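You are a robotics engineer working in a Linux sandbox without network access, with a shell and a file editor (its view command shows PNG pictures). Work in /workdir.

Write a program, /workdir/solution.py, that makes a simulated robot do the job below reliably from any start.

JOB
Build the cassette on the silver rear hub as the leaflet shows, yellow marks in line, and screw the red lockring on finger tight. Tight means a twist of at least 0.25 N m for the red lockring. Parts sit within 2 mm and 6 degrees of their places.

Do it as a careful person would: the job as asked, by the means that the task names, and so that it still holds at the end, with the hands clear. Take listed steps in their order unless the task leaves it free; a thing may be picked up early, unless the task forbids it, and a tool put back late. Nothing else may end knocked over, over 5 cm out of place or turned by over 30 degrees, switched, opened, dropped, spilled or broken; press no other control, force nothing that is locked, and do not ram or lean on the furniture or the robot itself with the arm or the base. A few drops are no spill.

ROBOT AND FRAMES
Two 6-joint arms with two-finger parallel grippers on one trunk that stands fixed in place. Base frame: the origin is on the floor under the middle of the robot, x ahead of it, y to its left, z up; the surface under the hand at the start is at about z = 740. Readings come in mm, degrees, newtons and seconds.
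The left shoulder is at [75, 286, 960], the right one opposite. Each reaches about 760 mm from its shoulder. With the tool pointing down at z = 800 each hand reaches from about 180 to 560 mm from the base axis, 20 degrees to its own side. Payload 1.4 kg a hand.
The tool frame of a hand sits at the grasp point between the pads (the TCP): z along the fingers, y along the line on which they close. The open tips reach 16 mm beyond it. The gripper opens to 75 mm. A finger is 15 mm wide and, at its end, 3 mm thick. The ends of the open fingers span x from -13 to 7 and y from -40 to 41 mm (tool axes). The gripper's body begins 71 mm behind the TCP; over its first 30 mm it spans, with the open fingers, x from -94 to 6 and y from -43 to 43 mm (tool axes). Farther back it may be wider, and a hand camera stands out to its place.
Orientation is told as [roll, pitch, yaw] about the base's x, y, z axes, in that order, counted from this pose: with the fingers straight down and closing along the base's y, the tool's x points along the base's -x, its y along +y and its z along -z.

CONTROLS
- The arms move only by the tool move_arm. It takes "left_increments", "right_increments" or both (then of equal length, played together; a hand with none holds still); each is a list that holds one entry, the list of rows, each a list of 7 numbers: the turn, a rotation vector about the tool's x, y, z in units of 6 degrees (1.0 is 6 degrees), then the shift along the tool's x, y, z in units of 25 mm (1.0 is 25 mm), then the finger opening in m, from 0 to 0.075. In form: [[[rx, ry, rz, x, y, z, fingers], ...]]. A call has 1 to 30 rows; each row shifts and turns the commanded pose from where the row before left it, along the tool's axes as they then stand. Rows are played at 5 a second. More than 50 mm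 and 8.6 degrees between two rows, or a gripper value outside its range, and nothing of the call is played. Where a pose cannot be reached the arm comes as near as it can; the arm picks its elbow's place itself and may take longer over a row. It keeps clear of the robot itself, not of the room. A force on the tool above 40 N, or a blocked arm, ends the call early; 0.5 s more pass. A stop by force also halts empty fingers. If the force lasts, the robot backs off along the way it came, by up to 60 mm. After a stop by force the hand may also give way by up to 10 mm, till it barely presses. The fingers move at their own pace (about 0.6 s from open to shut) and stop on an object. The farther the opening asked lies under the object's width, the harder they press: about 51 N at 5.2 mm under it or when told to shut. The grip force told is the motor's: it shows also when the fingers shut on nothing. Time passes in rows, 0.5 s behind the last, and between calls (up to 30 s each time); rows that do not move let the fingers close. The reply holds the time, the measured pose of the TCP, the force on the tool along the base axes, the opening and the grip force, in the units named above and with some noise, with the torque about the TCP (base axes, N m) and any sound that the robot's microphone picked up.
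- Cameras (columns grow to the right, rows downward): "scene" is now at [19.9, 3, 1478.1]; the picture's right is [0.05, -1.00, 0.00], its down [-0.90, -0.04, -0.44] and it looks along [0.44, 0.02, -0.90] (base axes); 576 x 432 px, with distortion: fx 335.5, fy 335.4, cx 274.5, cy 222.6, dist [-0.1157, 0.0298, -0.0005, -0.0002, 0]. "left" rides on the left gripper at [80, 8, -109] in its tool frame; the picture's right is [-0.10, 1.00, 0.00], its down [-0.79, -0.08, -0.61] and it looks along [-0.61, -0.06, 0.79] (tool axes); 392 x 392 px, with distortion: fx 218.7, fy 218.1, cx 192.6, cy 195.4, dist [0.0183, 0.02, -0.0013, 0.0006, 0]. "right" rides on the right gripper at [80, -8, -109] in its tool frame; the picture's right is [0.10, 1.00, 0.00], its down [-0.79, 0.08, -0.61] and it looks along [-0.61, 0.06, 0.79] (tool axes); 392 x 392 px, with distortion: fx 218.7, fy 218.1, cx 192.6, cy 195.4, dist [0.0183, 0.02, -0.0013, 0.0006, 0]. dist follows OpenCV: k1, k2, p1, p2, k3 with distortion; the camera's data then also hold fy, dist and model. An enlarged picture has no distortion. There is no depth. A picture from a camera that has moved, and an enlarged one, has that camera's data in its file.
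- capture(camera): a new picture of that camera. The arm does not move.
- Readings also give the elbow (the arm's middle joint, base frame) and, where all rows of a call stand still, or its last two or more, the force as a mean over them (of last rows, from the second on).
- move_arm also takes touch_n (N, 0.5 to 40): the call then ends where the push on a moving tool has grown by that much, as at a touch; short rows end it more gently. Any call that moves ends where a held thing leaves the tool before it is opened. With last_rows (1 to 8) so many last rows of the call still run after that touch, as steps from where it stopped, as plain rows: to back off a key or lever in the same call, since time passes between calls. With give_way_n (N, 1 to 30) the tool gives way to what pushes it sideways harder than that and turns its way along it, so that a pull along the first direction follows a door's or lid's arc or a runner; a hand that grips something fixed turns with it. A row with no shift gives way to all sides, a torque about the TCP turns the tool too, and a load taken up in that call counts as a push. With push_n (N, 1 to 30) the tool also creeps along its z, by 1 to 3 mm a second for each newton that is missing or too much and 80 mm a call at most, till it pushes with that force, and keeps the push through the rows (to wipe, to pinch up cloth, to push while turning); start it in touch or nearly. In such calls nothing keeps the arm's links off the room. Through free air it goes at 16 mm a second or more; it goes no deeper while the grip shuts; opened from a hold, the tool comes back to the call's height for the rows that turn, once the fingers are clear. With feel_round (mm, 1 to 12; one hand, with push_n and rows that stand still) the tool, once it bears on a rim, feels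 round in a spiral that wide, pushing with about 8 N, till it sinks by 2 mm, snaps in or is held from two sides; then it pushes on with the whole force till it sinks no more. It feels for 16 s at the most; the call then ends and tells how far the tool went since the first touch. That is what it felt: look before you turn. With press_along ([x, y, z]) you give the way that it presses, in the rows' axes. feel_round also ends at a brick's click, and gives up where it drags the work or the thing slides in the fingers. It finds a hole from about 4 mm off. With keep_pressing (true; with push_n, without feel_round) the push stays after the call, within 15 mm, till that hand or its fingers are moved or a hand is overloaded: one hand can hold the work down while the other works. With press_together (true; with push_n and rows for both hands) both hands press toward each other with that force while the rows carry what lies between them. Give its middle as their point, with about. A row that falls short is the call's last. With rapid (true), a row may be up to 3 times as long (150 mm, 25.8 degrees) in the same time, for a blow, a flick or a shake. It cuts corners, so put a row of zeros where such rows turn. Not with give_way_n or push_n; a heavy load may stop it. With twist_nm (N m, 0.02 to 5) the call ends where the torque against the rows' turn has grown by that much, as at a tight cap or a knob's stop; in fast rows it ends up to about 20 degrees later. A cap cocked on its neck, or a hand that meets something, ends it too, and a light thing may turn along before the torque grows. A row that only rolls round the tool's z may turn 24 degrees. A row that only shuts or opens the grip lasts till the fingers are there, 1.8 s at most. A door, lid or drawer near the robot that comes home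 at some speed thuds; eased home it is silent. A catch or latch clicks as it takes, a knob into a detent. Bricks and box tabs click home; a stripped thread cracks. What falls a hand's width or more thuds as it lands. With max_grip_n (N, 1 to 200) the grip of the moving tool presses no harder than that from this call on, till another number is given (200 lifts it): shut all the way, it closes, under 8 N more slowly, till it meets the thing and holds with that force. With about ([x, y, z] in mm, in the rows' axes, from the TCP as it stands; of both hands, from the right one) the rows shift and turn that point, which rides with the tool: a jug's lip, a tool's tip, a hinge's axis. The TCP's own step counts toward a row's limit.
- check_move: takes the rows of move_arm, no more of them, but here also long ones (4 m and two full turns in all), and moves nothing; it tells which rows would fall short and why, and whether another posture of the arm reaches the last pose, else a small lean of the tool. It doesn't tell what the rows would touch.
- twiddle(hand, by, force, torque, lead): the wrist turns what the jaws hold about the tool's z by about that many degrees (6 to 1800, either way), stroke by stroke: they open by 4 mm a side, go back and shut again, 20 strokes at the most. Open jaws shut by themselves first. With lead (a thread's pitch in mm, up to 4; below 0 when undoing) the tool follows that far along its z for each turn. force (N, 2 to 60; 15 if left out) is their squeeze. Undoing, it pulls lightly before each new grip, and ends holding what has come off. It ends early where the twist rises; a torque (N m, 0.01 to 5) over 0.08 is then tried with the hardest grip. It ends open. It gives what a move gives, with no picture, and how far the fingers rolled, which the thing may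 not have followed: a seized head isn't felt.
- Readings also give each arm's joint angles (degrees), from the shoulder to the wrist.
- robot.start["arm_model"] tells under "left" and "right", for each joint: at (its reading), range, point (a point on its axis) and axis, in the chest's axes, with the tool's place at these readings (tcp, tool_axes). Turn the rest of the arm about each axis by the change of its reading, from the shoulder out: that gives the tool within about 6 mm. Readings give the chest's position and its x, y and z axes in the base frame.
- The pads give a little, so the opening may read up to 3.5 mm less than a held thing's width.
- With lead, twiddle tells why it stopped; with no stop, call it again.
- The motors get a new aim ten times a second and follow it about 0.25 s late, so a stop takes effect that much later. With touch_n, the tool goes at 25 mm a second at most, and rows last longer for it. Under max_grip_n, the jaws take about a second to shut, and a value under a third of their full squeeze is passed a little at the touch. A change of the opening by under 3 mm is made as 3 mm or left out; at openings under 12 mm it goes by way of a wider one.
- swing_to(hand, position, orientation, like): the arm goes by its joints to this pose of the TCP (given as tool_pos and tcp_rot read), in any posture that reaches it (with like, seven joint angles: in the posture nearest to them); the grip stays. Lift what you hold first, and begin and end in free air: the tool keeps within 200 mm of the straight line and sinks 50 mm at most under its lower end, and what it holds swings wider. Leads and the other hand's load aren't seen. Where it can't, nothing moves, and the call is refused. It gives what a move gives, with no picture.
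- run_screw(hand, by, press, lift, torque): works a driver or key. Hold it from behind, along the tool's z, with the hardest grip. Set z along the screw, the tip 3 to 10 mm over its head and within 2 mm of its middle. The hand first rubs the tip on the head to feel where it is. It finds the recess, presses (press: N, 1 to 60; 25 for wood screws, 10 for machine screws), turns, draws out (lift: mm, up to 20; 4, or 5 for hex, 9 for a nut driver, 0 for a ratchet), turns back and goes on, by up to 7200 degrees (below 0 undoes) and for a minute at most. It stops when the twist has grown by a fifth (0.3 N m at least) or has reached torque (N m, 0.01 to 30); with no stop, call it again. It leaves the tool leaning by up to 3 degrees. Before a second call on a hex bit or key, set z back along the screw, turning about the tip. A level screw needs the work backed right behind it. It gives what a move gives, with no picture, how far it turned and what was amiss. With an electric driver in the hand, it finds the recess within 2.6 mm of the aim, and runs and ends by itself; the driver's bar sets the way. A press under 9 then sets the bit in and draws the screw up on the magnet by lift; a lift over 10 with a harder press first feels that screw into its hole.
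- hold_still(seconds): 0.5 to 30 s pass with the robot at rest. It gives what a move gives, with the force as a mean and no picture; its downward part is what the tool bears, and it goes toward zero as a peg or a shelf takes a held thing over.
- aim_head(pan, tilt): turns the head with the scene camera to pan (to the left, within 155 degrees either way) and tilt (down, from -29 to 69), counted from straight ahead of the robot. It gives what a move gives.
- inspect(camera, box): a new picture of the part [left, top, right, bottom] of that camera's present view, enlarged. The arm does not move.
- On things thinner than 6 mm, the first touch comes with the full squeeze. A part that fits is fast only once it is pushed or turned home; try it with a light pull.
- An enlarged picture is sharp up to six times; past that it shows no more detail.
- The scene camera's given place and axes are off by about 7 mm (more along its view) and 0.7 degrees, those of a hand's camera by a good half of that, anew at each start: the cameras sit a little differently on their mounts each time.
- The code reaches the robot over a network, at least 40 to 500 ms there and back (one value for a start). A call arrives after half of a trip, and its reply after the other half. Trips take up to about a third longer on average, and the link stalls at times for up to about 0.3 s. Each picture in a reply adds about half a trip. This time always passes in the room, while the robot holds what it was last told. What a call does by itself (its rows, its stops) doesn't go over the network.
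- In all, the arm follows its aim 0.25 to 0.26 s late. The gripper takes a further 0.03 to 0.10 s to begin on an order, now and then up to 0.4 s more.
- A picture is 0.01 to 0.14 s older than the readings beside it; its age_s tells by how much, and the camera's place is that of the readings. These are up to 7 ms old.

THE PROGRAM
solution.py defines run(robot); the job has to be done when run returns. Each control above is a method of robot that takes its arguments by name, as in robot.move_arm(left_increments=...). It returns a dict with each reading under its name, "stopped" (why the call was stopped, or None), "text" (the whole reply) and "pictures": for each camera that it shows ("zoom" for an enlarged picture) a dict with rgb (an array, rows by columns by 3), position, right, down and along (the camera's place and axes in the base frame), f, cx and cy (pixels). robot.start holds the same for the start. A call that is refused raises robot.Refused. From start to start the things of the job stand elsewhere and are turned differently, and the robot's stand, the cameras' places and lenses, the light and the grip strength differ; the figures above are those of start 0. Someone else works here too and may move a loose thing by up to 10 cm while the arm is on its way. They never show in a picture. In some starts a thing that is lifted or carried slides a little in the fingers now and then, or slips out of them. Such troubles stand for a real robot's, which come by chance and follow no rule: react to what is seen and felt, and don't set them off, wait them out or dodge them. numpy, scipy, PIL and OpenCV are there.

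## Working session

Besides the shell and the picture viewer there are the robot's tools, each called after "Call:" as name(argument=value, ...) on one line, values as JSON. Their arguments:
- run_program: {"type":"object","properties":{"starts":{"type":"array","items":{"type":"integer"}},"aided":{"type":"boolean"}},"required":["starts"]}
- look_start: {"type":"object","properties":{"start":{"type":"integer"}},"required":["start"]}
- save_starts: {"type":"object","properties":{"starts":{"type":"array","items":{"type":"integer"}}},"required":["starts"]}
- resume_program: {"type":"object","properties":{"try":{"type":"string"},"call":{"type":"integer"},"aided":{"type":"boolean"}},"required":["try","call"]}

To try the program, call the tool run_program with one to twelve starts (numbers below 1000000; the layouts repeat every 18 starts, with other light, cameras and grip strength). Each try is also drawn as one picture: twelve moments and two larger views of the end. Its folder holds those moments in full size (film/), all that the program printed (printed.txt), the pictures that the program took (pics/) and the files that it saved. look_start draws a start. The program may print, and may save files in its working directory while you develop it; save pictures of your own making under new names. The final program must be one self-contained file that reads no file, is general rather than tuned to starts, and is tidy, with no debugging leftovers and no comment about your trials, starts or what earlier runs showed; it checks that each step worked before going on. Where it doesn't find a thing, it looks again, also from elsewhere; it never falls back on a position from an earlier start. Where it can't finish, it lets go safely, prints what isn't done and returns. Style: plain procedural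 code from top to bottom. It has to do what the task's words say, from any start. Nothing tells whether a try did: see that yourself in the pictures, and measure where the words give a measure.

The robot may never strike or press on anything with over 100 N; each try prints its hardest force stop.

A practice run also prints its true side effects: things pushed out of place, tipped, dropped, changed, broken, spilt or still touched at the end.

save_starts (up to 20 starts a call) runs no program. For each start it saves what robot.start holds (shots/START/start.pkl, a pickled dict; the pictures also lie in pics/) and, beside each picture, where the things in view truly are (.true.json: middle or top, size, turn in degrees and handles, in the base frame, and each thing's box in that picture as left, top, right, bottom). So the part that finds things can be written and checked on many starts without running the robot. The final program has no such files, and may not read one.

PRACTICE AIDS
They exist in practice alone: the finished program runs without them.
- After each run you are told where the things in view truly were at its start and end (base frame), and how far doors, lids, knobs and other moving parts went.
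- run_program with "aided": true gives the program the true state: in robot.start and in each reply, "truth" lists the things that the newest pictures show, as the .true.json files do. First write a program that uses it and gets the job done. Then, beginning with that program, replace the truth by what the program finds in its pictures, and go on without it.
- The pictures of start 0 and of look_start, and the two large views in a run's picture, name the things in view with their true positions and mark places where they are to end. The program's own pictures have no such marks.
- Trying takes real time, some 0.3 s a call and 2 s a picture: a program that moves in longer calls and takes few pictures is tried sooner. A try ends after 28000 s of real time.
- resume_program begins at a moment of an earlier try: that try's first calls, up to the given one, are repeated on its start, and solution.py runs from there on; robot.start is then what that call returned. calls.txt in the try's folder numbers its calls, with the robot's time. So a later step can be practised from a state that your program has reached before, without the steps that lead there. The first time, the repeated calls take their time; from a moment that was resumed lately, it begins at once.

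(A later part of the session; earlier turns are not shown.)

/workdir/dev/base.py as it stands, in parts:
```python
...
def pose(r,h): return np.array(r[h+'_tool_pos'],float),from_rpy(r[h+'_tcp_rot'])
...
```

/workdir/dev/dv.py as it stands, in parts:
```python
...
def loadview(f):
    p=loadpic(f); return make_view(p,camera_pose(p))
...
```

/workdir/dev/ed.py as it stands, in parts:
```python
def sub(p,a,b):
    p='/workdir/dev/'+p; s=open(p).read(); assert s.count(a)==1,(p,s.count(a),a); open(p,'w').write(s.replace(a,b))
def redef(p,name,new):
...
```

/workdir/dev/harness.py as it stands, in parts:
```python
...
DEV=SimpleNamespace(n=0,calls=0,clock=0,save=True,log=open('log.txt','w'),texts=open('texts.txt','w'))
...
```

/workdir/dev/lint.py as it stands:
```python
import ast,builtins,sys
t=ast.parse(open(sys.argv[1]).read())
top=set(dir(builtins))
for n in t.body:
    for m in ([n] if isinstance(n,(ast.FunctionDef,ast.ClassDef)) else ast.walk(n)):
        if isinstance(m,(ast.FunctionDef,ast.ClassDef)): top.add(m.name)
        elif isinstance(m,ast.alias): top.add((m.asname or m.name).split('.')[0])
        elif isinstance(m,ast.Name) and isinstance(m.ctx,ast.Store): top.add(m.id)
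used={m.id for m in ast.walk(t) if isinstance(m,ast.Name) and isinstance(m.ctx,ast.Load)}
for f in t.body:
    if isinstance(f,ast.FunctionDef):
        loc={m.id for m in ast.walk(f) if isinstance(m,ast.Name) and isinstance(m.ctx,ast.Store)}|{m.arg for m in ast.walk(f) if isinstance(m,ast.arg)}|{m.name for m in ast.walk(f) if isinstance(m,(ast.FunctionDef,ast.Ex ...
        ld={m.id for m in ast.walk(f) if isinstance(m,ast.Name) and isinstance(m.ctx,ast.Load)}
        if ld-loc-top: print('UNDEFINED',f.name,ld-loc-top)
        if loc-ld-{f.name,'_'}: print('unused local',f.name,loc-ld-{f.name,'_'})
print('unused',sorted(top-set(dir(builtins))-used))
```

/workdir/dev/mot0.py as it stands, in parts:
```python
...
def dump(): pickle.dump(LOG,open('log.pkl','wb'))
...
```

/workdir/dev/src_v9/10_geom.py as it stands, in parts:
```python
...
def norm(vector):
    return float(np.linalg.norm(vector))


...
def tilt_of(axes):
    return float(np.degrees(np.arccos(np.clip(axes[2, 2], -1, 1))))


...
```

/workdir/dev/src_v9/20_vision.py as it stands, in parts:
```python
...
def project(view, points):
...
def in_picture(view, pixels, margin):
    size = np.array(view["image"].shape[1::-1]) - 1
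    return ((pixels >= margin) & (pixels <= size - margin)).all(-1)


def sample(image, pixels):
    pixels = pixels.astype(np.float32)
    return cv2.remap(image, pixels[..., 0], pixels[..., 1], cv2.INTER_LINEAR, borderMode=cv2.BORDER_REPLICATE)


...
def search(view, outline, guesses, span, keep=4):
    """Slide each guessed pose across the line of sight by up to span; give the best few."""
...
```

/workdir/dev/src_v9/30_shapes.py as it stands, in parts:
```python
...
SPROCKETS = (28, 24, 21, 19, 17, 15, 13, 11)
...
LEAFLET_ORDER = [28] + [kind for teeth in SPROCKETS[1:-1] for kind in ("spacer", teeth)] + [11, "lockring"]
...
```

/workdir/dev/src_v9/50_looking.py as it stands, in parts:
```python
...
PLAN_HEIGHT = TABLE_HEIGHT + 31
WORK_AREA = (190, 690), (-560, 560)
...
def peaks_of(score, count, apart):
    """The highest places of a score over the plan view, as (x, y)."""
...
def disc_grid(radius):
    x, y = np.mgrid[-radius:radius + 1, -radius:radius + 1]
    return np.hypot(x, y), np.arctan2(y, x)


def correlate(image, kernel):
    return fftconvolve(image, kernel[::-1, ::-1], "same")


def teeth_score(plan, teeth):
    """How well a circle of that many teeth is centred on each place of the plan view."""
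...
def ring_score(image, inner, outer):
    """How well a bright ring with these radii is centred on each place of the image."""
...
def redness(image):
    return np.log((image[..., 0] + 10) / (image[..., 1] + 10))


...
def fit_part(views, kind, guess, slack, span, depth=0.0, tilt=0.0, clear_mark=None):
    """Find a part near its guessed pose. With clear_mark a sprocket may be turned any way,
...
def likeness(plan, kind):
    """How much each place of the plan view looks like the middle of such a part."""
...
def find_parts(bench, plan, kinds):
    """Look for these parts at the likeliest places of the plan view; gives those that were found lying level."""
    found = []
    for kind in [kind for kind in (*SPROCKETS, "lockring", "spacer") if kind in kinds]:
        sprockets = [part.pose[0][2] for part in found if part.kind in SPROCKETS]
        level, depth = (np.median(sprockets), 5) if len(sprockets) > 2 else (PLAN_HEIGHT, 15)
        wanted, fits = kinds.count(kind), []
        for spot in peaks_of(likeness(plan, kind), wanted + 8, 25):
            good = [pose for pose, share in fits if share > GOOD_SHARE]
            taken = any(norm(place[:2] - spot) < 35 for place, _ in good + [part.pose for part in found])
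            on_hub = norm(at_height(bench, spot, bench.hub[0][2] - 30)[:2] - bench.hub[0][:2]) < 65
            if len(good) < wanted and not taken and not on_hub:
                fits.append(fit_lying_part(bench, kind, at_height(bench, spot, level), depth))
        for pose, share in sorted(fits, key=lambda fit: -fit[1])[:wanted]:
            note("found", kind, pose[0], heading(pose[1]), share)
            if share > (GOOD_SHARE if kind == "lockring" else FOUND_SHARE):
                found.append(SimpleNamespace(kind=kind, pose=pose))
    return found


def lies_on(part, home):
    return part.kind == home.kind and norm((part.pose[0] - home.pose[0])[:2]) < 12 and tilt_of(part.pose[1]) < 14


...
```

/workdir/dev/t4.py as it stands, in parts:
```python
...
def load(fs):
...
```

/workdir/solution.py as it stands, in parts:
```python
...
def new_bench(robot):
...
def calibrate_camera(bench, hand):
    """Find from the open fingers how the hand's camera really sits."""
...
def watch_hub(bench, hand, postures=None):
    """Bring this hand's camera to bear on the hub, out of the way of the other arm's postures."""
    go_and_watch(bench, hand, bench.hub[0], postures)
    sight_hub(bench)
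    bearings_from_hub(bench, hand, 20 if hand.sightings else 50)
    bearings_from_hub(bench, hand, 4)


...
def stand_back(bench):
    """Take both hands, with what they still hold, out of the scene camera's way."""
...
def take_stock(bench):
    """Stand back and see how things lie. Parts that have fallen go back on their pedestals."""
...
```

View /workdir/pics/a.png

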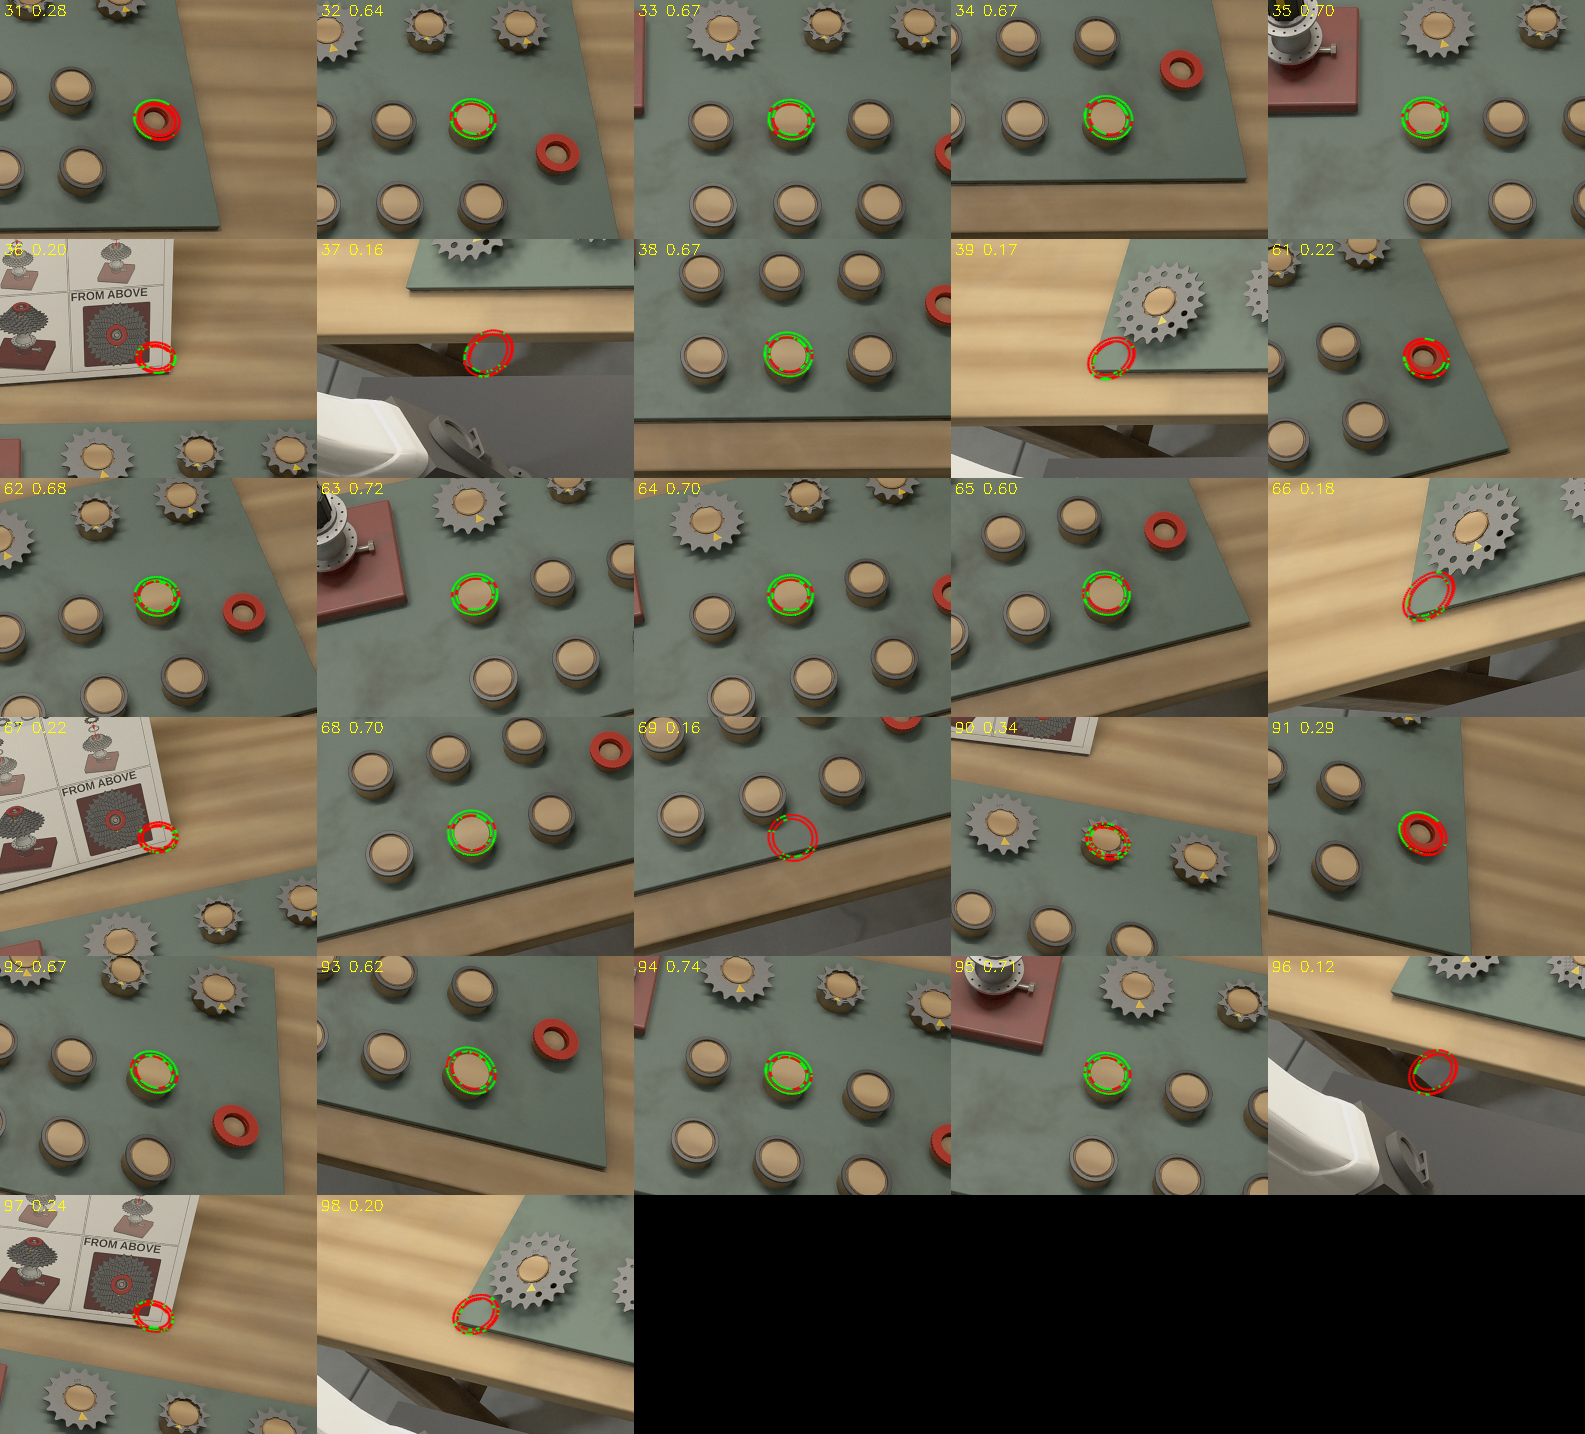

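```bash
cd /workdir && cat > dev/plans.py <<'EOF'
"""Rebuild the first plan view of every full run, with the spacers' places, into /tmp/plans.pkl"""
exec(open('/workdir/dev/dv.py').read())
import os,re
def plan_from(views):
    xs, ys = (np.arange(*span) for span in WORK_AREA)
    points = np.stack(np.broadcast_arrays(xs[:, None], ys, PLAN_HEIGHT), -1).astype(float)
    plan, closest = np.zeros(points.shape, np.float32), np.full(points.shape[:2], np.inf)
    it=iter(views)
    for x in np.linspace(*WORK_AREA[0], 5)[1::2]:
        for y in np.linspace(*WORK_AREA[1], 9)[1::2]:
            view=next(it); pixels = project(view, points)
            distance = np.hypot(points[..., 0] - x, points[..., 1] - y)
            better = in_picture(view, pixels, 1) & (distance < closest)
            plan[better], closest[better] = sample(view["image"], pixels)[better], distance[better]
    return plan
out={};seen=set()
for R in sorted(glob.glob('/workdir/runs/0[3-5]*_start*'),reverse=True):
    s=int(R.split('start')[1])
    if s in seen or not os.path.isdir(R+'/pics'): continue
    names=sorted((f for f in os.listdir(R+'/pics') if f.endswith('.png')),key=lambda f:int(f.split('_')[0]))
    sc=[i for i,f in enumerate(names) if 'scene' in f and not f.startswith('000')]
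    if not sc or int(names[sc[0]].split('_')[0])>20: continue
    i=sc[0]
    try: views=[loadview(R+'/pics/'+f) for f in names[i+1:i+9]]
    except Exception as e: continue
    plan=plan_from(views); seen.add(s)
    out[os.path.basename(R)]=(plan.astype(np.uint8),views[0]['pose'][0])
pickle.dump(out,open('/tmp/plans.pkl','wb')); print(len(out))
EOF
time python3 dev/plans.py
```

```text
100
real	1m0.210s
user	0m52.484s
sys	0m3.376s
```

```bash
cd /workdir && cat > /tmp/lk.py <<'EOF'
exec(open('/workdir/dev/dv.py').read())
from scipy.ndimage import maximum_filter
P=pickle.load(open('/tmp/plans.pkl','rb'))
def warm(plan): return np.log((plan[...,0]+10)/(plan[...,2]+10))
def radial(image,r,soft=.15,signed=True):
    image = cv2.GaussianBlur(image, (0, 0), 0.8)
    slope = cv2.Sobel(image, -1, 0, 1) + 1j * cv2.Sobel(image, -1, 1, 0)
    slope /= np.abs(slope) + soft
    radius, angle = disc_grid(int(r) + 3); band=np.exp(-0.5 * (radius - r) ** 2); band/=band.sum()
    if signed: return correlate(slope, band*np.exp(-1j*angle)).real
    return correlate(slope**2, band*np.exp(-2j*angle)).real
def scores(plan):
    dark=-np.log(plan.mean(2)+10)
    a=radial(-warm(plan),16.8); b=radial(dark,16.8); c=radial(dark,21.6,signed=False); d=-radial(dark,21.8)
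    return {'old':ring_score(dark,16.8,21.8),'warm':a,'warm+dark':a+b,'warm+out':a+c,'all':a+b+c,'warm+old':a+b+d,'out':c,'dark+out':b+c}
res={}
truth={}
for name,(plan,eye) in P.items():
    plan=plan.astype(np.float32); S=scores(plan)
    m=maximum_filter(S['all'],13); H,W=m.shape
    tot=sum(np.roll(m,(-dx,-dy),(0,1)) for dx in(0,85) for dy in(0,75,150))
    r,c=np.unravel_index(cv2.blur(tot.astype(np.float32),(7,7)).argmax(),tot.shape)
    T=np.array([(r+dx+190,c+dy-560) for dx in(0,85) for dy in(0,75,150)],float); truth[name]=T
    for k,s in S.items():
        pk=np.array(peaks_of(s,30,25)); D=np.linalg.norm(pk[:,None]-T,axis=2)
        rank=[int(D[:,j].argmin()) if D[:,j].min()<12 else 99 for j in range(6)]
        val=np.array([s[int(p[0]-190),int(p[1]+560)] for p in pk]); tr=D.min(1)<12
        res.setdefault(k,[]).append((max(rank)+1,val[tr].min() if tr.any() else 0,val[~tr][3],name))
pickle.dump(truth,open('/tmp/ptruth.pkl','wb'))
for k,v in res.items():
    r=np.array([x[0] for x in v]); print(k,'worst ranks',sorted(r)[::-1][:14],'min true %.2f'%min(x[1] for x in v),'max 4th false %.2f'%max(x[2] for x in v),'min margin %.2f'%min(x[1]-x[2] for x in v),max(v)[3])
EOF
time python3 /tmp/lk.py
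```

```text
old worst ranks [np.int64(100), np.int64(100), np.int64(13), np.int64(10), np.int64(10), np.int64(10), np.int64(9), np.int64(9), np.int64(9), np.int64(9), np.int64(9), np.int64(9), np.int64(9), np.int64(9)] min true 0.56 max 4th false 0.64 min margin -0.05 056_start92
warm worst ranks [np.int64(16), np.int64(16), np.int64(16), np.int64(15), np.int64(15), np.int64(15), np.int64(15), np.int64(15), np.int64(15), np.int64(15), np.int64(15), np.int64(14), np.int64(14), np.int64(14)] min true 0.50 max 4th false 0.80 min margin -0.28 057_start211
warm+dark worst ranks [np.int64(8), np.int64(7), np.int64(6), np.int64(6), np.int64(6), np.int64(6), np.int64(6), np.int64(6), np.int64(6), np.int64(6), np.int64(6), np.int64(6), np.int64(6), np.int64(6)] min true 0.75 max 4th false 0.72 min margin 0.17 056_start103
warm+out worst ranks [np.int64(6), np.int64(6), np.int64(6), np.int64(6), np.int64(6), np.int64(6), np.int64(6), np.int64(6), np.int64(6), np.int64(6), np.int64(6), np.int64(6), np.int64(6), np.int64(6)] min true 0.96 max 4th false 0.85 min margin 0.14 051_start102
all worst ranks [np.int64(6), np.int64(6), np.int64(6), np.int64(6), np.int64(6), np.int64(6), np.int64(6), np.int64(6), np.int64(6), np.int64(6), np.int64(6), np.int64(6), np.int64(6), np.int64(6)] min true 1.17 max 4th false 0.87 min margin 0.42 042_start66
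warm+old worst ranks [np.int64(100), np.int64(100), np.int64(10), np.int64(10), np.int64(10), np.int64(10), np.int64(10), np.int64(10), np.int64(10), np.int64(10), np.int64(9), np.int64(9), np.int64(9), np.int64(9)] min true 0.82 max 4th false 0.95 min margin -0.08 048_start123
out worst ranks [np.int64(9), np.int64(9), np.int64(9), np.int64(8), np.int64(8), np.int64(8), np.int64(8), np.int64(8), np.int64(8), np.int64(7), np.int64(7), np.int64(7), np.int64(7), np.int64(7)] min true 0.42 max 4th false 0.42 min margin 0.06 057_start208
dark+out worst ranks [np.int64(7), np.int64(7), np.int64(7), np.int64(7), np.int64(7), np.int64(7), np.int64(7), np.int64(7), np.int64(7), np.int64(7), np.int64(7), np.int64(7), np.int64(7), np.int64(7)] min true 0.86 max 4th false 0.62 min margin 0.28 045_start87
real	0m29.291s
user	0m27.594s
sys	0m1.360s
```

```bash
cd /workdir && cat > /tmp/lk2.py <<'EOF'
exec(open('/workdir/dev/dv.py').read())
P=pickle.load(open('/tmp/plans.pkl','rb')); truth=pickle.load(open('/tmp/ptruth.pkl','rb'))
LAY={28:(15,325),24:(20,170),21:(-145,335),19:(-130,210),15:(-145,100),17:(30,-140),11:(35,-243),13:(35,-335),'lockring':(-110,-350)}
res={}
for name,(plan,eye) in P.items():
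    plan=plan.astype(np.float32); hub=truth[name][0]+[160,275]
    for k,o in LAY.items():
        s=likeness(plan,k); pk=np.array(peaks_of(s,20,25)); D=np.linalg.norm(pk-(hub+o),axis=1)
        val=np.array([s[int(p[0]-190),int(p[1]+560)] for p in pk])
        ok=D<30; r=int(ok.argmax()) if ok.any() else 99
        res.setdefault(k,[]).append((r+1,round(float(val[min(r,19)]/val[9]),2),name))
for k,v in res.items(): print(k,sorted(v)[::-1][:4],min(x[1] for x in v))
EOF
time python3 /tmp/lk2.py
```

```text
28 [(1, 12.84, '049_start60'), (1, 11.4, '033_start33'), (1, 11.32, '056_start94'), (1, 10.03, '035_start57')] 4.12
24 [(1, 11.34, '033_start33'), (1, 10.11, '056_start90'), (1, 10.1, '049_start60'), (1, 10.03, '034_start38')] 4.5
21 [(1, 6.84, '051_start96'), (1, 6.4, '045_start79'), (1, 6.35, '058_start217'), (1, 6.27, '051_start102')] 3.72
19 [(1, 7.74, '049_start60'), (1, 6.62, '057_start207'), (1, 6.53, '058_start223'), (1, 6.02, '051_start96')] 3.51
15 [(1, 5.32, '048_start113'), (1, 5.24, '034_start36'), (1, 5.19, '058_start223'), (1, 4.85, '048_start108')] 2.73
17 [(1, 5.18, '034_start36'), (1, 4.97, '057_start200'), (1, 4.93, '033_start27'), (1, 4.78, '057_start207')] 2.95
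11 [(1, 3.45, '033_start22'), (1, 3.05, '057_start207'), (1, 2.96, '056_start97'), (1, 2.93, '033_start27')] 1.74
13 [(1, 4.17, '033_start22'), (1, 3.4, '057_start203'), (1, 3.38, '058_start220'), (1, 3.31, '033_start27')] 2.19
lockring [(1, 3.56, '058_start219'), (1, 3.3, '057_start211'), (1, 3.29, '051_start96'), (1, 3.25, '035_start67')] 2.59
real	3m14.487s
user	2m47.667s
sys	0m24.584s
```

```bash
cd /workdir && grep -n "aim_head" runs/058_start219/calls.txt | tr '\n' ';'; ls runs/058_start219/pics | grep scene.png | tr '\n' ' '; grep -n "def ring_score" -A12 dev/src/50_looking.py; grep -n "ring_score\|at_home\|bench.homes" dev/src/*.py; cat dev/ed.py
```

```text
9:9 16.5 s aim_head;37:37 27.4 s aim_head;65:65 38.5 s aim_head;529:529 865.7 s aim_head;596:596 942.8 s aim_head;665:665 1025.8 s aim_head;734:734 1103.2 s aim_head;805:805 1186.4 s aim_head;874:874 1262.0 s aim_head;943:943 1330.9 s aim_head;000_scene.png 012_scene.png 042_scene.png 072_scene.png 579_scene.png 647_scene.png 717_scene.png 787_scene.png 859_scene.png 929_scene.png 999_scene.png 154:def ring_score(image, inner, outer):
155-    """How well a bright ring with these radii is centred on each place of the image."""
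156-    image = cv2.GaussianBlur(image, (0, 0), 0.8)
157-    slope = cv2.Sobel(image, -1, 0, 1) + 1j * cv2.Sobel(image, -1, 1, 0)
158-    slope /= np.abs(slope) + 0.15
159-    radius, angle = disc_grid(int(outer) + 3)
160-    bands = [np.exp(-0.5 * (radius - r) ** 2) for r in (inner, outer)]
161-    rising, falling = (correlate(slope, band / band.sum() * np.exp(-1j * angle)).real for band in bands)
162-    return rising - falling
163-
164-
165-def redness(image):
166-    return np.log((image[..., 0] + 10) / (image[..., 1] + 10))
dev/src/50_looking.py:154:def ring_score(image, inner, outer):
dev/src/50_looking.py:218:        return ring_score(-np.log(plan.mean(2) + 10), 16.8, 21.8)
dev/src/50_looking.py:219:    return ring_score(redness(plan), 11.0, 20.5)
dev/src/50_looking.py:246:def at_home(bench, part):
dev/src/50_looking.py:247:    return not bench.homes or any(lies_on(part, home) for home in bench.homes)
dev/src/50_looking.py:251:    return [home for home in bench.homes if not any(lies_on(part, home) for part in bench.parts)]
dev/src/80_picking.py:10:        bearings_from_pedestal(bench, hand, nearest(bench.homes, part.pose[0]), part, span)
dev/src/81_setting.py:52:        part.pose = nearest(bench.homes, part.pose[0]).pose[0], about("z", heading(part.pose[1]))
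dev/src/82_fallen.py:20:    if not at_home(bench, part) and (lowest_of(part) < bench.floor + 12 or tilt_of(pose[1]) > 35):
dev/src/82_fallen.py:28:    buried = not at_home(bench, part) and gap_to_posts(np.pad(rim, ((0, 0), (0, 1))), np.array(pedestal_posts(bench))) < -5
dev/src/90_job.py:39:            bench.parts = [part for part in found if at_home(bench, part)]
dev/src/90_job.py:40:            search_from_head(bench, kinds, [part for part in found if not at_home(bench, part)])
dev/src/90_job.py:53:    if not bench.homes and levels:
dev/src/90_job.py:55:        bench.homes = [SimpleNamespace(kind=part.kind, pose=part.pose) for part in bench.parts]
dev/src/90_job.py:64:        fallen = [part for part in bench.parts if not at_home(bench, part)]
def sub(p,a,b):
    p='/workdir/dev/'+p; s=open(p).read(); assert s.count(a)==1,(p,s.count(a),a); open(p,'w').write(s.replace(a,b))
def redef(p,name,new):
    import re
    p='/workdir/dev/'+p; s=open(p).read()
    m=re.search(r'^def '+name+r'\(.*?(?=^\S|\Z)',s.replace('\ndef '+name+'(','\ndef '+name+'('),re.S|re.M) if 0 else None
    i=s.index('def '+name+'(') if s.startswith('def '+name+'(') else s.index('\ndef '+name+'(')+1
    m=re.compile(r'\n(?=[^\s])').search(s,i); j=m.start()+1 if m else len(s)
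    tail='\n\n\n' if m else '\n'
    open(p,'w').write(s[:i]+(new.strip('\n')+tail if new.strip() else '')+s[j:])
```

```bash
cd /workdir && cat > /tmp/ed1.py <<'EOF'
import sys; sys.path.insert(0,'/workdir/dev')
from ed import *
redef('src/50_looking.py','ring_score','''
def circle_score(image, radius, either_way=False):
    """How clearly the image rises outward across a circle of that radius round each place, or steps there either way."""
    image = cv2.GaussianBlur(image, (0, 0), 0.8)
    slope = cv2.Sobel(image, -1, 0, 1) + 1j * cv2.Sobel(image, -1, 1, 0)
    slope /= np.abs(slope) + 0.15
    distance, angle = disc_grid(int(radius) + 3)
    band, power = np.exp(-0.5 * (distance - radius) ** 2), 2 if either_way else 1
    return correlate(slope ** power, band / band.sum() * np.exp(-1j * power * angle)).real
''')
redef('src/50_looking.py','likeness','''
def likeness(plan, kind):
    """How much each place of the plan view looks like the middle of such a part.
    A spacer is darker and greyer than the wood in its bore, but its gloss may make it brighter than the board."""
    if kind in SPROCKETS:
        return teeth_score(plan, kind)
    if kind == "spacer":
        light, warmth = np.log(plan.mean(2) + 10), np.log((plan[..., 0] + 10) / (plan[..., 2] + 10))
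        return circle_score(light, 21.6, either_way=True) - circle_score(light, 16.8) - circle_score(warmth, 16.8)
    return circle_score(redness(plan), 11.0) - circle_score(redness(plan), 20.5)
''')
EOF
python3 /tmp/ed1.py && cat > /tmp/lk3.py <<'EOF'
exec(open('/workdir/dev/dv.py').read())
src=open('/workdir/dev/plans.py').read(); exec(src[src.index('import os'):src.index('out={}')])
truth=pickle.load(open('/tmp/ptruth.pkl','rb'))
ims=[]
for name in ['058_start219','058_start213']+[n for n in truth if n[:3] in('056','053')][:7]:
    R='/workdir/runs/'+name
    names=sorted((f for f in os.listdir(R+'/pics') if f.endswith('.png')),key=lambda f:int(f.split('_')[0]))
    sc=[i for i,f in enumerate(names) if 'scene' in f and not f.startswith('000')]
    for i in [j for j in sc if j>100][-2:]:
        views=[loadview(R+'/pics/'+f) for f in names[i+1:i+9]]
        plan=plan_from(views); s=likeness(plan,'spacer'); pk=np.array(peaks_of(s,14,25))
        zooms=[]
        for f in names[i+9:i+45]:
            if 'zoom' not in f: break
            v=loadview(R+'/pics/'+f)
            if v['pose'][0][2]>1400 and v['f'][0]>1400: zooms.append(v)
        row=[]
        for p in pk:
            on=np.linalg.norm(truth[name]-p,axis=1).min()<18; place=np.r_[p,773.]
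            vs=[v for v in zooms if in_picture(v,project(v,place),70)]
            sh=fit_part([vs[0]],'spacer',(place,np.eye(3)),[20,20,5,1,1,30],13,5,0,-np.inf)[1] if vs else np.nan
            row.append('%s%.2f/%.2f'%('*' if on else '',s[int(p[0]-190),int(p[1]+560)],sh))
        print(name,names[i][:3],' '.join(row[:11]))
EOF
time python3 /tmp/lk3.py
```

```text
058_start219 929 *1.56/0.67 *1.33/0.40 1.30/0.39 *1.29/0.40 1.29/0.37 *1.29/0.41 *1.28/0.37 1.27/0.42 1.23/0.36 1.23/nan 1.19/0.39
058_start219 999 *1.56/0.67 1.32/0.40 *1.30/0.41 *1.29/0.39 *1.29/0.42 1.28/0.39 *1.27/0.38 1.26/0.40 1.23/0.34 1.23/nan 1.19/0.38
058_start213 788 1.34/nan *1.32/0.37 *1.32/0.37 *1.27/nan *1.26/nan *1.25/nan 1.23/nan 1.22/nan 1.22/nan *1.21/nan 1.20/nan
056_start99 967 *1.41/0.34 *1.38/0.36 *1.35/nan *1.35/0.33 *1.31/nan 1.28/0.40 *1.28/0.36 1.24/0.37 1.23/0.36 1.21/0.36 1.19/0.39
056_start99 102 *1.40/0.36 *1.39/0.36 *1.35/nan *1.34/nan *1.32/nan 1.27/nan *1.27/nan 1.24/nan 1.23/nan 1.23/nan 1.19/nan
056_start98 106 *1.29/0.35 *1.27/0.34 *1.27/nan *1.22/nan *1.19/nan 1.19/nan *1.18/nan 1.16/nan 1.15/0.35 1.13/nan 1.10/nan
056_start98 111 *1.28/0.34 *1.27/0.33 *1.27/nan *1.22/nan 1.20/nan *1.19/nan *1.18/nan 1.16/0.34 1.15/nan 1.13/nan 1.10/nan
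056_start97 558 *1.97/0.90 *1.94/0.88 *1.38/0.32 *1.34/0.30 *1.27/0.33 1.24/0.29 1.24/nan 1.17/0.34 *1.17/0.32 1.07/0.33 1.06/0.24Traceback (most recent call last):
  File "/tmp/lk3.py", line 11, in <module>
    plan=plan_from(views); s=likeness(plan,'spacer'); pk=np.array(peaks_of(s,14,25))
  File "<string>", line 9, in plan_from
StopIteration

real	0m13.725s
user	0m12.523s
sys	0m0.540s
```

```bash
cd /workdir && cat dev/src/90_job.py | sed -n 24,70p; grep -h -i "fallen spacer\|tipped spacer" runs/05[36]_start*/log.txt | head -20; grep -l -i "spacer" runs/05[36]_start*/log.txt | head -3; grep -n "note(" dev/src/82_fallen.py dev/src/50_looking.py dev/src/83_retrieving.py
```

```text
        park(bench, hand)


def survey(bench):
    """Find the hub and the parts that aren't on it or in a hand. If any is missing, turn the head and then use the hands' cameras."""
    kinds = None
    for pan, tilt in HEAD_POSES:
        aim_head(bench, pan, tilt)
        plan = plan_view(bench)
        hub = find_hub(bench, plan)
        if hub:
            bench.hub = hub
            under_way = holding_hand(bench) or bench.loose and sight_on_hub(bench, bench.loose.kind, ["scene"])
            kinds = LEAFLET_ORDER[len(bench.stack) + bool(under_way):]
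            found = find_parts(bench, plan, kinds)
            bench.parts = [part for part in found if at_home(bench, part)]
            search_from_head(bench, kinds, [part for part in found if not at_home(bench, part)])
            if len(bench.parts) == len(kinds):
                break
    if kinds is None:
        raise Trouble("the hub can't be found")
    if not holding_hand(bench):
        search_from_hands(bench, kinds)
    if len(bench.parts) == len(kinds) and not under_way:
        bench.loose = None
    for part in bench.parts:
        if part.kind not in SPROCKETS:
            part.pose = part.pose[0], part.pose[1] @ about("z", heading(bench.hub[1]) - heading(part.pose[1]))
    levels = [part.pose[0][2] for part in bench.parts if part.kind in SPROCKETS]
    if not bench.homes and levels:
        bench.floor = np.median(levels) - 22
        bench.homes = [SimpleNamespace(kind=part.kind, pose=part.pose) for part in bench.parts]
    note("survey", len(bench.parts), bench.hub[0], heading(bench.hub[1]), bench.floor)


def take_stock(bench):
    """Stand back and see how things lie. Parts that have fallen go back on their pedestals."""
    for _ in range(4):
        stand_back(bench)
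        survey(bench)
        fallen = [part for part in bench.parts if not at_home(bench, part)]
        if not fallen or holding_hand(bench):
            return
        retrieve(bench, max(fallen, key=lambda part: part.pose[0][2]))
    raise Trouble(f"the {name_of(fallen[0].kind)} doesn't stay on its pedestal")


runs/053_start103/log.txt
runs/053_start90/log.txt
runs/053_start91/log.txt
dev/src/82_fallen.py:53:    note("tipped", view, [(outline, part.pose)], share, part.pose[0], tilt_of(part.pose[1]))
dev/src/50_looking.py:69:    note("cal", share, tool[0], turn_vector(tool[1]))
dev/src/50_looking.py:95:    note("pedestal", view, [(outline, seen)], share, visible_share(view, outline, seen), difference(seen, home.pose))
dev/src/50_looking.py:196:        note("mark", wrap(angle), clear)
dev/src/50_looking.py:237:            note("found", kind, pose[0], heading(pose[1]), share)
dev/src/83_retrieving.py:71:        note("fallen", views, [(part_outline(part.kind), seen)], share, difference(seen, part.pose))
dev/src/83_retrieving.py:84:        note("RETRIEVE", part.kind, hand.name, grasp.info, tilt_of(-grasp.take[1]))
dev/src/83_retrieving.py:103:            note("sunk", difference(target, true_pose(hand)))
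dev/src/83_retrieving.py:108:        note("fallen grip", hand.width, grasp.width)
```

```bash
cd /workdir && cat > /tmp/ed2.py <<'EOF'
import sys; sys.path.insert(0,'/workdir/dev')
from ed import *
redef('src/50_looking.py','at_home','''
def at_home(bench, part):
    """Whether the part lies on its pedestal. A level one is taken to do so while a pedestal of its kind is still unknown."""
    homes = [home for home in bench.homes if home.kind == part.kind]
    unknown = len(homes) < LEAFLET_ORDER.count(part.kind)
    return any(lies_on(part, home) for home in homes) or unknown and tilt_of(part.pose[1]) < 5
''')
sub('src/50_looking.py','peaks_of(likeness(plan, kind), wanted + 8, 25)','peaks_of(likeness(plan, kind), wanted + len(bench.stack) + 8, 25)')
sub('src/90_job.py','''    levels = [part.pose[0][2] for part in bench.parts if part.kind in SPROCKETS]
    if not bench.homes and levels:
        bench.floor = np.median(levels) - 22
        bench.homes = [SimpleNamespace(kind=part.kind, pose=part.pose) for part in bench.parts]
''','''        if at_home(bench, part) and not any(lies_on(part, home) for home in bench.homes):
            bench.homes.append(SimpleNamespace(kind=part.kind, pose=part.pose))
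    levels = [home.pose[0][2] for home in bench.homes if home.kind in SPROCKETS]
    if levels:
        bench.floor = np.median(levels) - 22
''')
EOF
python3 /tmp/ed2.py && cat dev/mk.sh dev/full.py dev/e_drop2.py; cat dev/harness.py | head -90
```

```text
#!/bin/bash
# mk.sh experiment.py [run:checkpoint:stop ...]
cd /workdir; for f in dev/src/*.py; do cat $f; echo; echo; done > solution.py; cat dev/harness.py dev/steps.py $1 >> solution.py
shift; echo "STATES=[]" >> solution.py
for a in "$@"; do IFS=: read r c s <<< "$a"; echo "STATES.append(('$(cat runs/$r/cp_$c.txt)',(${s:-99},${c#*_})))" >> solution.py; grep "CHECKPOINT $c " runs/$r/log.txt | sed "s/^/$r /"; done; python3 -m py_compile solution.py

_carry=carry_to_hub
DEV.drops=None
def carry_to_hub(bench,hand):
    if DEV.drops is None:
        DEV.rnd=np.random.default_rng(int(abs(bench.robot.start['left_tool_pos'][0]*10))+SEED)
        DEV.drops=set(DEV.rnd.permutation(15)[:NDROP].tolist()); note('DROPS',str(DEV.drops))
    k=len(bench.stack)
    if k in DEV.drops:
        DEV.drops.remove(k); kind=hand.held.kind
        hand.held.yaw=askew_of(hand.held)
        way=[pose_at(hand.side,j) for j in free_way(bench,hand,joints_for(hand.side,hand.aim),posture_for(hand,over_hub(bench,hand,36)))]
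        n=int(DEV.rnd.integers(1,5))
        with suppress(Trouble): play(bench,hand,way[:n],[0]*(n-1)+[75.]); play(bench,hand,[],rest=3)
        set_true_pose(hand,pose_of(hand,joints_for(hand.side,hand.read)))
        if is_pinched(kind): play(bench,hand,line(hand.aim,shifted(hand.aim,25*backward_of(hand.aim)+15*UP)),rest=2)
        play(bench,hand,[],0.,rest=5)
        note('DROP',kind,n,hand.width)
        raise Trouble('forced drop')
    return _carry(bench,hand)
def truth(bench,*a):
    r=bench.robot.capture(camera='scene')
    for t in r.get('truth',[]):
        if t['tilt']>2 or t['centre'][2]<765 and 'hub' not in t['name']: note('TRUTH',t['name'],str(t['centre']),t['yaw'],t['tilt'])
SEED=1; NDROP=4
import pickle,time,base64,zlib,os
np.set_printoptions(precision=1,suppress=True,linewidth=200)
DEV=SimpleNamespace(n=0,calls=0,clock=0,save=True,log=open('log.txt','w'),texts=open('texts.txt','w'))
def fmt(v):
    return f'{v:.2f}' if isinstance(v,(float,np.floating)) else str(v)
def note(tag,*a):
    if a and isinstance(a[0],(dict,list)):
        views,items=a[:2]; a=a[2:]; name=tag
        for view in views if isinstance(views,list) else [views]:
            DEV.n+=1; tag=f'{name} #{DEV.n}'
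            os.makedirs('fit',exist_ok=True)
            im=((view['image']/255.)**.7*255).astype(np.uint8); im=cv2.resize(im,None,fx=1.5,fy=1.5,interpolation=cv2.INTER_CUBIC)
            for outline,pose in items:
                P,u,n,w=projected_edges(view,outline,pose)
                if len(P):
                    o,s=nearest_edges(view,u,n,1.5)
                    for p,b,c in zip(u,o,s): cv2.circle(im,tuple(int(round((v+.5)*12-4)) for v in p),7,(0,255,0) if abs(b)<.8 and c>.3 else (255,0,0),-1,cv2.LINE_AA,3)
            cv2.putText(im,tag,(5,18),0,.6,(255,255,0),2); cv2.imwrite(f'fit_{DEV.n:03d}.jpg',im[...,::-1])
            pickle.dump(({k:v for k,v in view.items() if k not in('image','edge maps','hidden')},view['image'].astype(np.uint8),[p for _,p in items]),open(f'fit_{DEV.n:03d}.pkl','wb'))
    print(f'[{DEV.calls} {DEV.clock:.0f}s]',tag,*map(fmt,a),file=DEV.log,flush=True)
class Counting:
    def __init__(s,r): s.r=r; s.start=r.start; s.Refused=r.Refused
    def __getattr__(s,k):
        def f(**kw):
            r=getattr(s.r,k)(**kw); DEV.calls+=1; DEV.clock=r.get('clock',DEV.clock); DEV.last=r
            if r.get('stopped'): note('STOPPED',r['stopped'])
            if k=='move_arm':
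                t=r['text']; i=t.find('clock'); h=' '.join(t[:i].split())
                j=[l for l in t[i:].split('\n') if l.strip() and not l.startswith(('clock','left_','right_','chest','head'))]
                print(DEV.calls,h,j,file=DEV.texts,flush=True)
            return r
        return f
def checkpoint(bench,name,**extra):
    robot,bench.robot=bench.robot,None; L=bench.lenses
    bench.lenses={k:{**v,'image':np.zeros(v['image'].shape,np.uint8)} for k,v in L.items()}
    P=bench.parts; bench.parts=[SimpleNamespace(kind=p.kind,pose=p.pose) for p in P]
    open(f'cp_{name}.txt','w').write(base64.b64encode(zlib.compress(pickle.dumps((bench,extra,DEV.calls)))).decode())
    bench.robot,bench.lenses,bench.parts=robot,L,P; note('CHECKPOINT',name,DEV.calls)
def restore(robot):
    r=robot.hold_still(seconds=0.5)
    S=[(pickle.loads(zlib.decompress(base64.b64decode(s))),stop) for s,stop in STATES]
    (bench,extra,DEV.calls),DEV.stop=min(S,key=lambda s:sum(norm(h.read[0]-r[h.name+'_tool_pos']) for h in s[0][0].hands.values())); bench.robot=Counting(robot); DEV.calls+=1
    for h in bench.hands.values():
        if h.held:
            h.held.__dict__.setdefault('yaw',0.); h.held.__dict__.setdefault('bearings',(h.shift,h.twist))
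            if not hasattr(h.held,'home'): h.held.home=h.held.part.pose
    DEV.first_failures=extra.get('failures',0)
    bench.stack=[k[0] if isinstance(k,tuple) else k for k in bench.stack]
    for k in ('loose','grasp'): bench.__dict__.setdefault(k,None)
    bench.__dict__.setdefault('missed',[])
    if bench.grasp: bench.grasp.__dict__.setdefault('askew',0)
    if not hasattr(bench,'homes'):
        bench.homes=[SimpleNamespace(kind=p.kind,pose=p.pose) for p in bench.parts]+[SimpleNamespace(kind=h.held.kind,pose=h.held.home) for h in bench.hands.values() if h.held]
    return bench,SimpleNamespace(**extra)
def snap(bench,cam,centre,radius,tag='snap'):
    note(tag,look(bench,cam,centre,radius),[])
_stp=learn_true_pose
def learn_true_pose(hand,pose):
    _stp(hand,pose)
    with open('pairs.txt','a') as f: print(hand.side,int(hand.held is not None),DEV.calls,*np.r_[hand.read[0],turn_vector(hand.read[1]),pose[0],turn_vector(pose[1])].round(3),file=f)
def truth(bench,*names):
    r=bench.robot.capture(camera='scene')
    for t in r.get('truth',[]):
        if any(n in str(t.get('name',t)) for n in names): note('TRUTH',str({k:v for k,v in t.items() if k not in('box','size','handles')}))
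```

```bash
cd /workdir && python3 - <<'EOF'
import glob,re
best={}
for f in glob.glob('runs/0[3-5]*_start*/log.txt'):
    for l in open(f):
        if 'survey' in l: break
        m=re.search(r'found (\w+) \[.*\] \S+ (\S+)',l)
        if m: best.setdefault(m[1],[]).append((float(m[2]),f.split('/')[1]))
for k,v in best.items(): print(k,len(v),sorted(set(v))[:6])
c=[]
for f in glob.glob('runs/0[3-5]*_start*/log.txt'):
    for l in open(f):
        m=re.search(r'\] cal (\S+)',l)
        if m: c.append((float(m[1]),f.split('/')[1]))
print(sorted(set(c))[:8])
EOF
cat dev/steps.py; cat dev/stat.py
```

```text
28 138 [(0.0, '042_start60'), (0.0, '042_start61'), (0.0, '042_start62'), (0.0, '042_start63'), (0.0, '042_start66'), (0.0, '042_start69')]
24 142 [(0.0, '039_start56'), (0.0, '040_start58'), (0.0, '042_start60'), (0.0, '042_start61'), (0.0, '042_start62'), (0.0, '042_start63')]
21 145 [(0.0, '037_start53'), (0.0, '038_start53'), (0.0, '039_start56'), (0.0, '040_start58'), (0.0, '042_start60'), (0.0, '042_start61')]
19 146 [(0.0, '036_start67'), (0.0, '037_start53'), (0.0, '038_start53'), (0.0, '039_start56'), (0.0, '040_start58'), (0.0, '042_start60')]
17 146 [(0.0, '036_start67'), (0.0, '037_start53'), (0.0, '038_start53'), (0.0, '039_start56'), (0.0, '040_start58'), (0.0, '042_start60')]
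15 146 [(0.0, '036_start67'), (0.0, '037_start53'), (0.0, '038_start53'), (0.0, '039_start56'), (0.0, '040_start58'), (0.0, '042_start60')]
13 146 [(0.0, '036_start67'), (0.0, '037_start53'), (0.0, '038_start53'), (0.0, '039_start56'), (0.0, '040_start58'), (0.0, '042_start60')]
11 146 [(0.0, '036_start67'), (0.0, '037_start53'), (0.0, '038_start53'), (0.0, '039_start56'), (0.0, '040_start58'), (0.0, '042_start60')]
lockring 146 [(0.0, '036_start67'), (0.0, '037_start53'), (0.0, '038_start53'), (0.0, '039_start56'), (0.0, '040_start58'), (0.0, '042_start60')]
spacer 867 [(0.0, '036_start67'), (0.0, '037_start53'), (0.0, '038_start53'), (0.0, '039_start56'), (0.0, '040_start58'), (0.0, '042_start60')]
[(0.81, '051_start106'), (0.81, '051_start91'), (0.81, '053_start91'), (0.81, '057_start202'), (0.82, '034_start44'), (0.82, '034_start45'), (0.82, '035_start54'), (0.82, '035_start56')]
_nb=new_bench
def new_bench(robot): return _nb(Counting(robot))
import sys,glob,re,numpy as np
np.set_printoptions(precision=1,suppress=True,linewidth=200)
def vecs(l): return [np.array(v.split(),float) for v in re.findall(r'\[([-\d. e+]+)\]',l[l.index(']')+1:])]
for R in sorted(glob.glob(f'/workdir/runs/{sys.argv[1]}*')):
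    out=[];kind=None;mins={};first=False;L=0
    for l in open(R+'/log.txt'):
        w=l.split()
        if len(w)<3: continue
        if w[2]=='PART': kind=w[3]; first=True; L=0
        m=re.search(r'\] (held|sight|hub hand|hub scene|seated|ring) #(\d+) ([\d.]+)',l)
        if m:
            k,n,s=m.group(1),m.group(2),float(m.group(3))
            if s<mins.get(k,(9,))[0]: mins[k]=(s,n)
            if k=='held':
                d=vecs(l)[0]
                lim=(16,6) if first and kind in('28','24','21','19') else (3,3)
                if np.linalg.norm(d[:3])>lim[0] or np.linalg.norm(d[3:5 if kind in('spacer','lockring') else 6])>lim[1]: out.append(f'{kind}#{n}{"f"*first}{d}')
                first=False
            if k=='seated':
                a,b=vecs(l)
                if abs(a[2])>1.5 or np.linalg.norm(b[:2])>2.5: out.append(f'SEAT {kind}#{n} {a[2]} {b[:2]}')
        if w[2]=='lower' and w[3]=='-8':
            L+=1
            if L>3: out.append(f'L{kind}')
    print(R[-7:],' '.join(f'{k} {s}#{n}' for k,(s,n) in mins.items())); print('    ',re.sub(r' +',' ','; '.join(out)))
```

```bash
cd /workdir && python3 - <<'EOF'
import glob,re
best={}
for f in glob.glob('runs/0[3-5]*_start*/log.txt'):
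    for l in open(f):
        if 'survey' in l: break
        m=re.search(r'found (\w+) \[[^\]]*\] \S+ (\S+)$',l.strip())
        if m and float(m[2])>0: best.setdefault(m[1],[]).append((float(m[2]),f.split('/')[1]))
for k,v in best.items(): print(k,len(v),sorted(set(v))[:5])
EOF
cat > dev/e_survey.py <<'EOF'

def run(robot):
    bench=new_bench(robot)
    stand_back(bench)
    for hand in bench.hands.values(): calibrate_camera(bench,hand)
    take_stock(bench)
    n=DEV.calls
    for hand in bench.hands.values():
        try: watch_hub(bench,hand)
        except Trouble as t: print('TROUBLE',t)
    print('survey',len(bench.parts),len(bench.homes),'calls',n,'floor %.0f'%bench.floor)
EOF
dev/mk.sh dev/e_survey.py && python3 dev/lint.py solution.py
```

```text
28 118 [(0.85, '045_start79'), (0.85, '057_start206'), (0.85, '057_start207'), (0.86, '033_start18'), (0.86, '033_start21')]
24 119 [(0.24, '054_start103'), (0.84, '033_start27'), (0.84, '045_start79'), (0.84, '057_start207'), (0.85, '034_start44')]
21 120 [(0.67, '033_start21'), (0.67, '035_start53'), (0.88, '034_start44'), (0.88, '049_start62'), (0.88, '057_start206')]
19 120 [(0.85, '034_start44'), (0.86, '049_start62'), (0.86, '057_start207'), (0.87, '033_start27'), (0.87, '035_start48')]
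17 120 [(0.82, '033_start27'), (0.82, '035_start50'), (0.83, '034_start44'), (0.83, '035_start48'), (0.83, '035_start52')]
15 120 [(0.83, '049_start60'), (0.83, '049_start62'), (0.84, '034_start36'), (0.84, '045_start89'), (0.84, '051_start99')]
13 120 [(0.82, '034_start44'), (0.82, '045_start79'), (0.82, '045_start84'), (0.82, '045_start88'), (0.82, '049_start62')]
11 120 [(0.86, '033_start20'), (0.86, '045_start84'), (0.86, '053_start90'), (0.87, '034_start43'), (0.87, '035_start52')]
lockring 120 [(0.89, '033_start21'), (0.89, '033_start31'), (0.89, '034_start39'), (0.9, '033_start31'), (0.92, '033_start31')]
spacer 713 [(0.37, '034_start40'), (0.38, '034_start36'), (0.38, '034_start40'), (0.39, '034_start36'), (0.39, '034_start40')]
unused local finger_outline {'eye'}
unused local pick {None}
unused local come_to_fallen {None}
unused local take_fallen {None}
unused local retrieve {None}
unused local note {'w'}
unused ['restore', 'run', 'snap', 'time']
```

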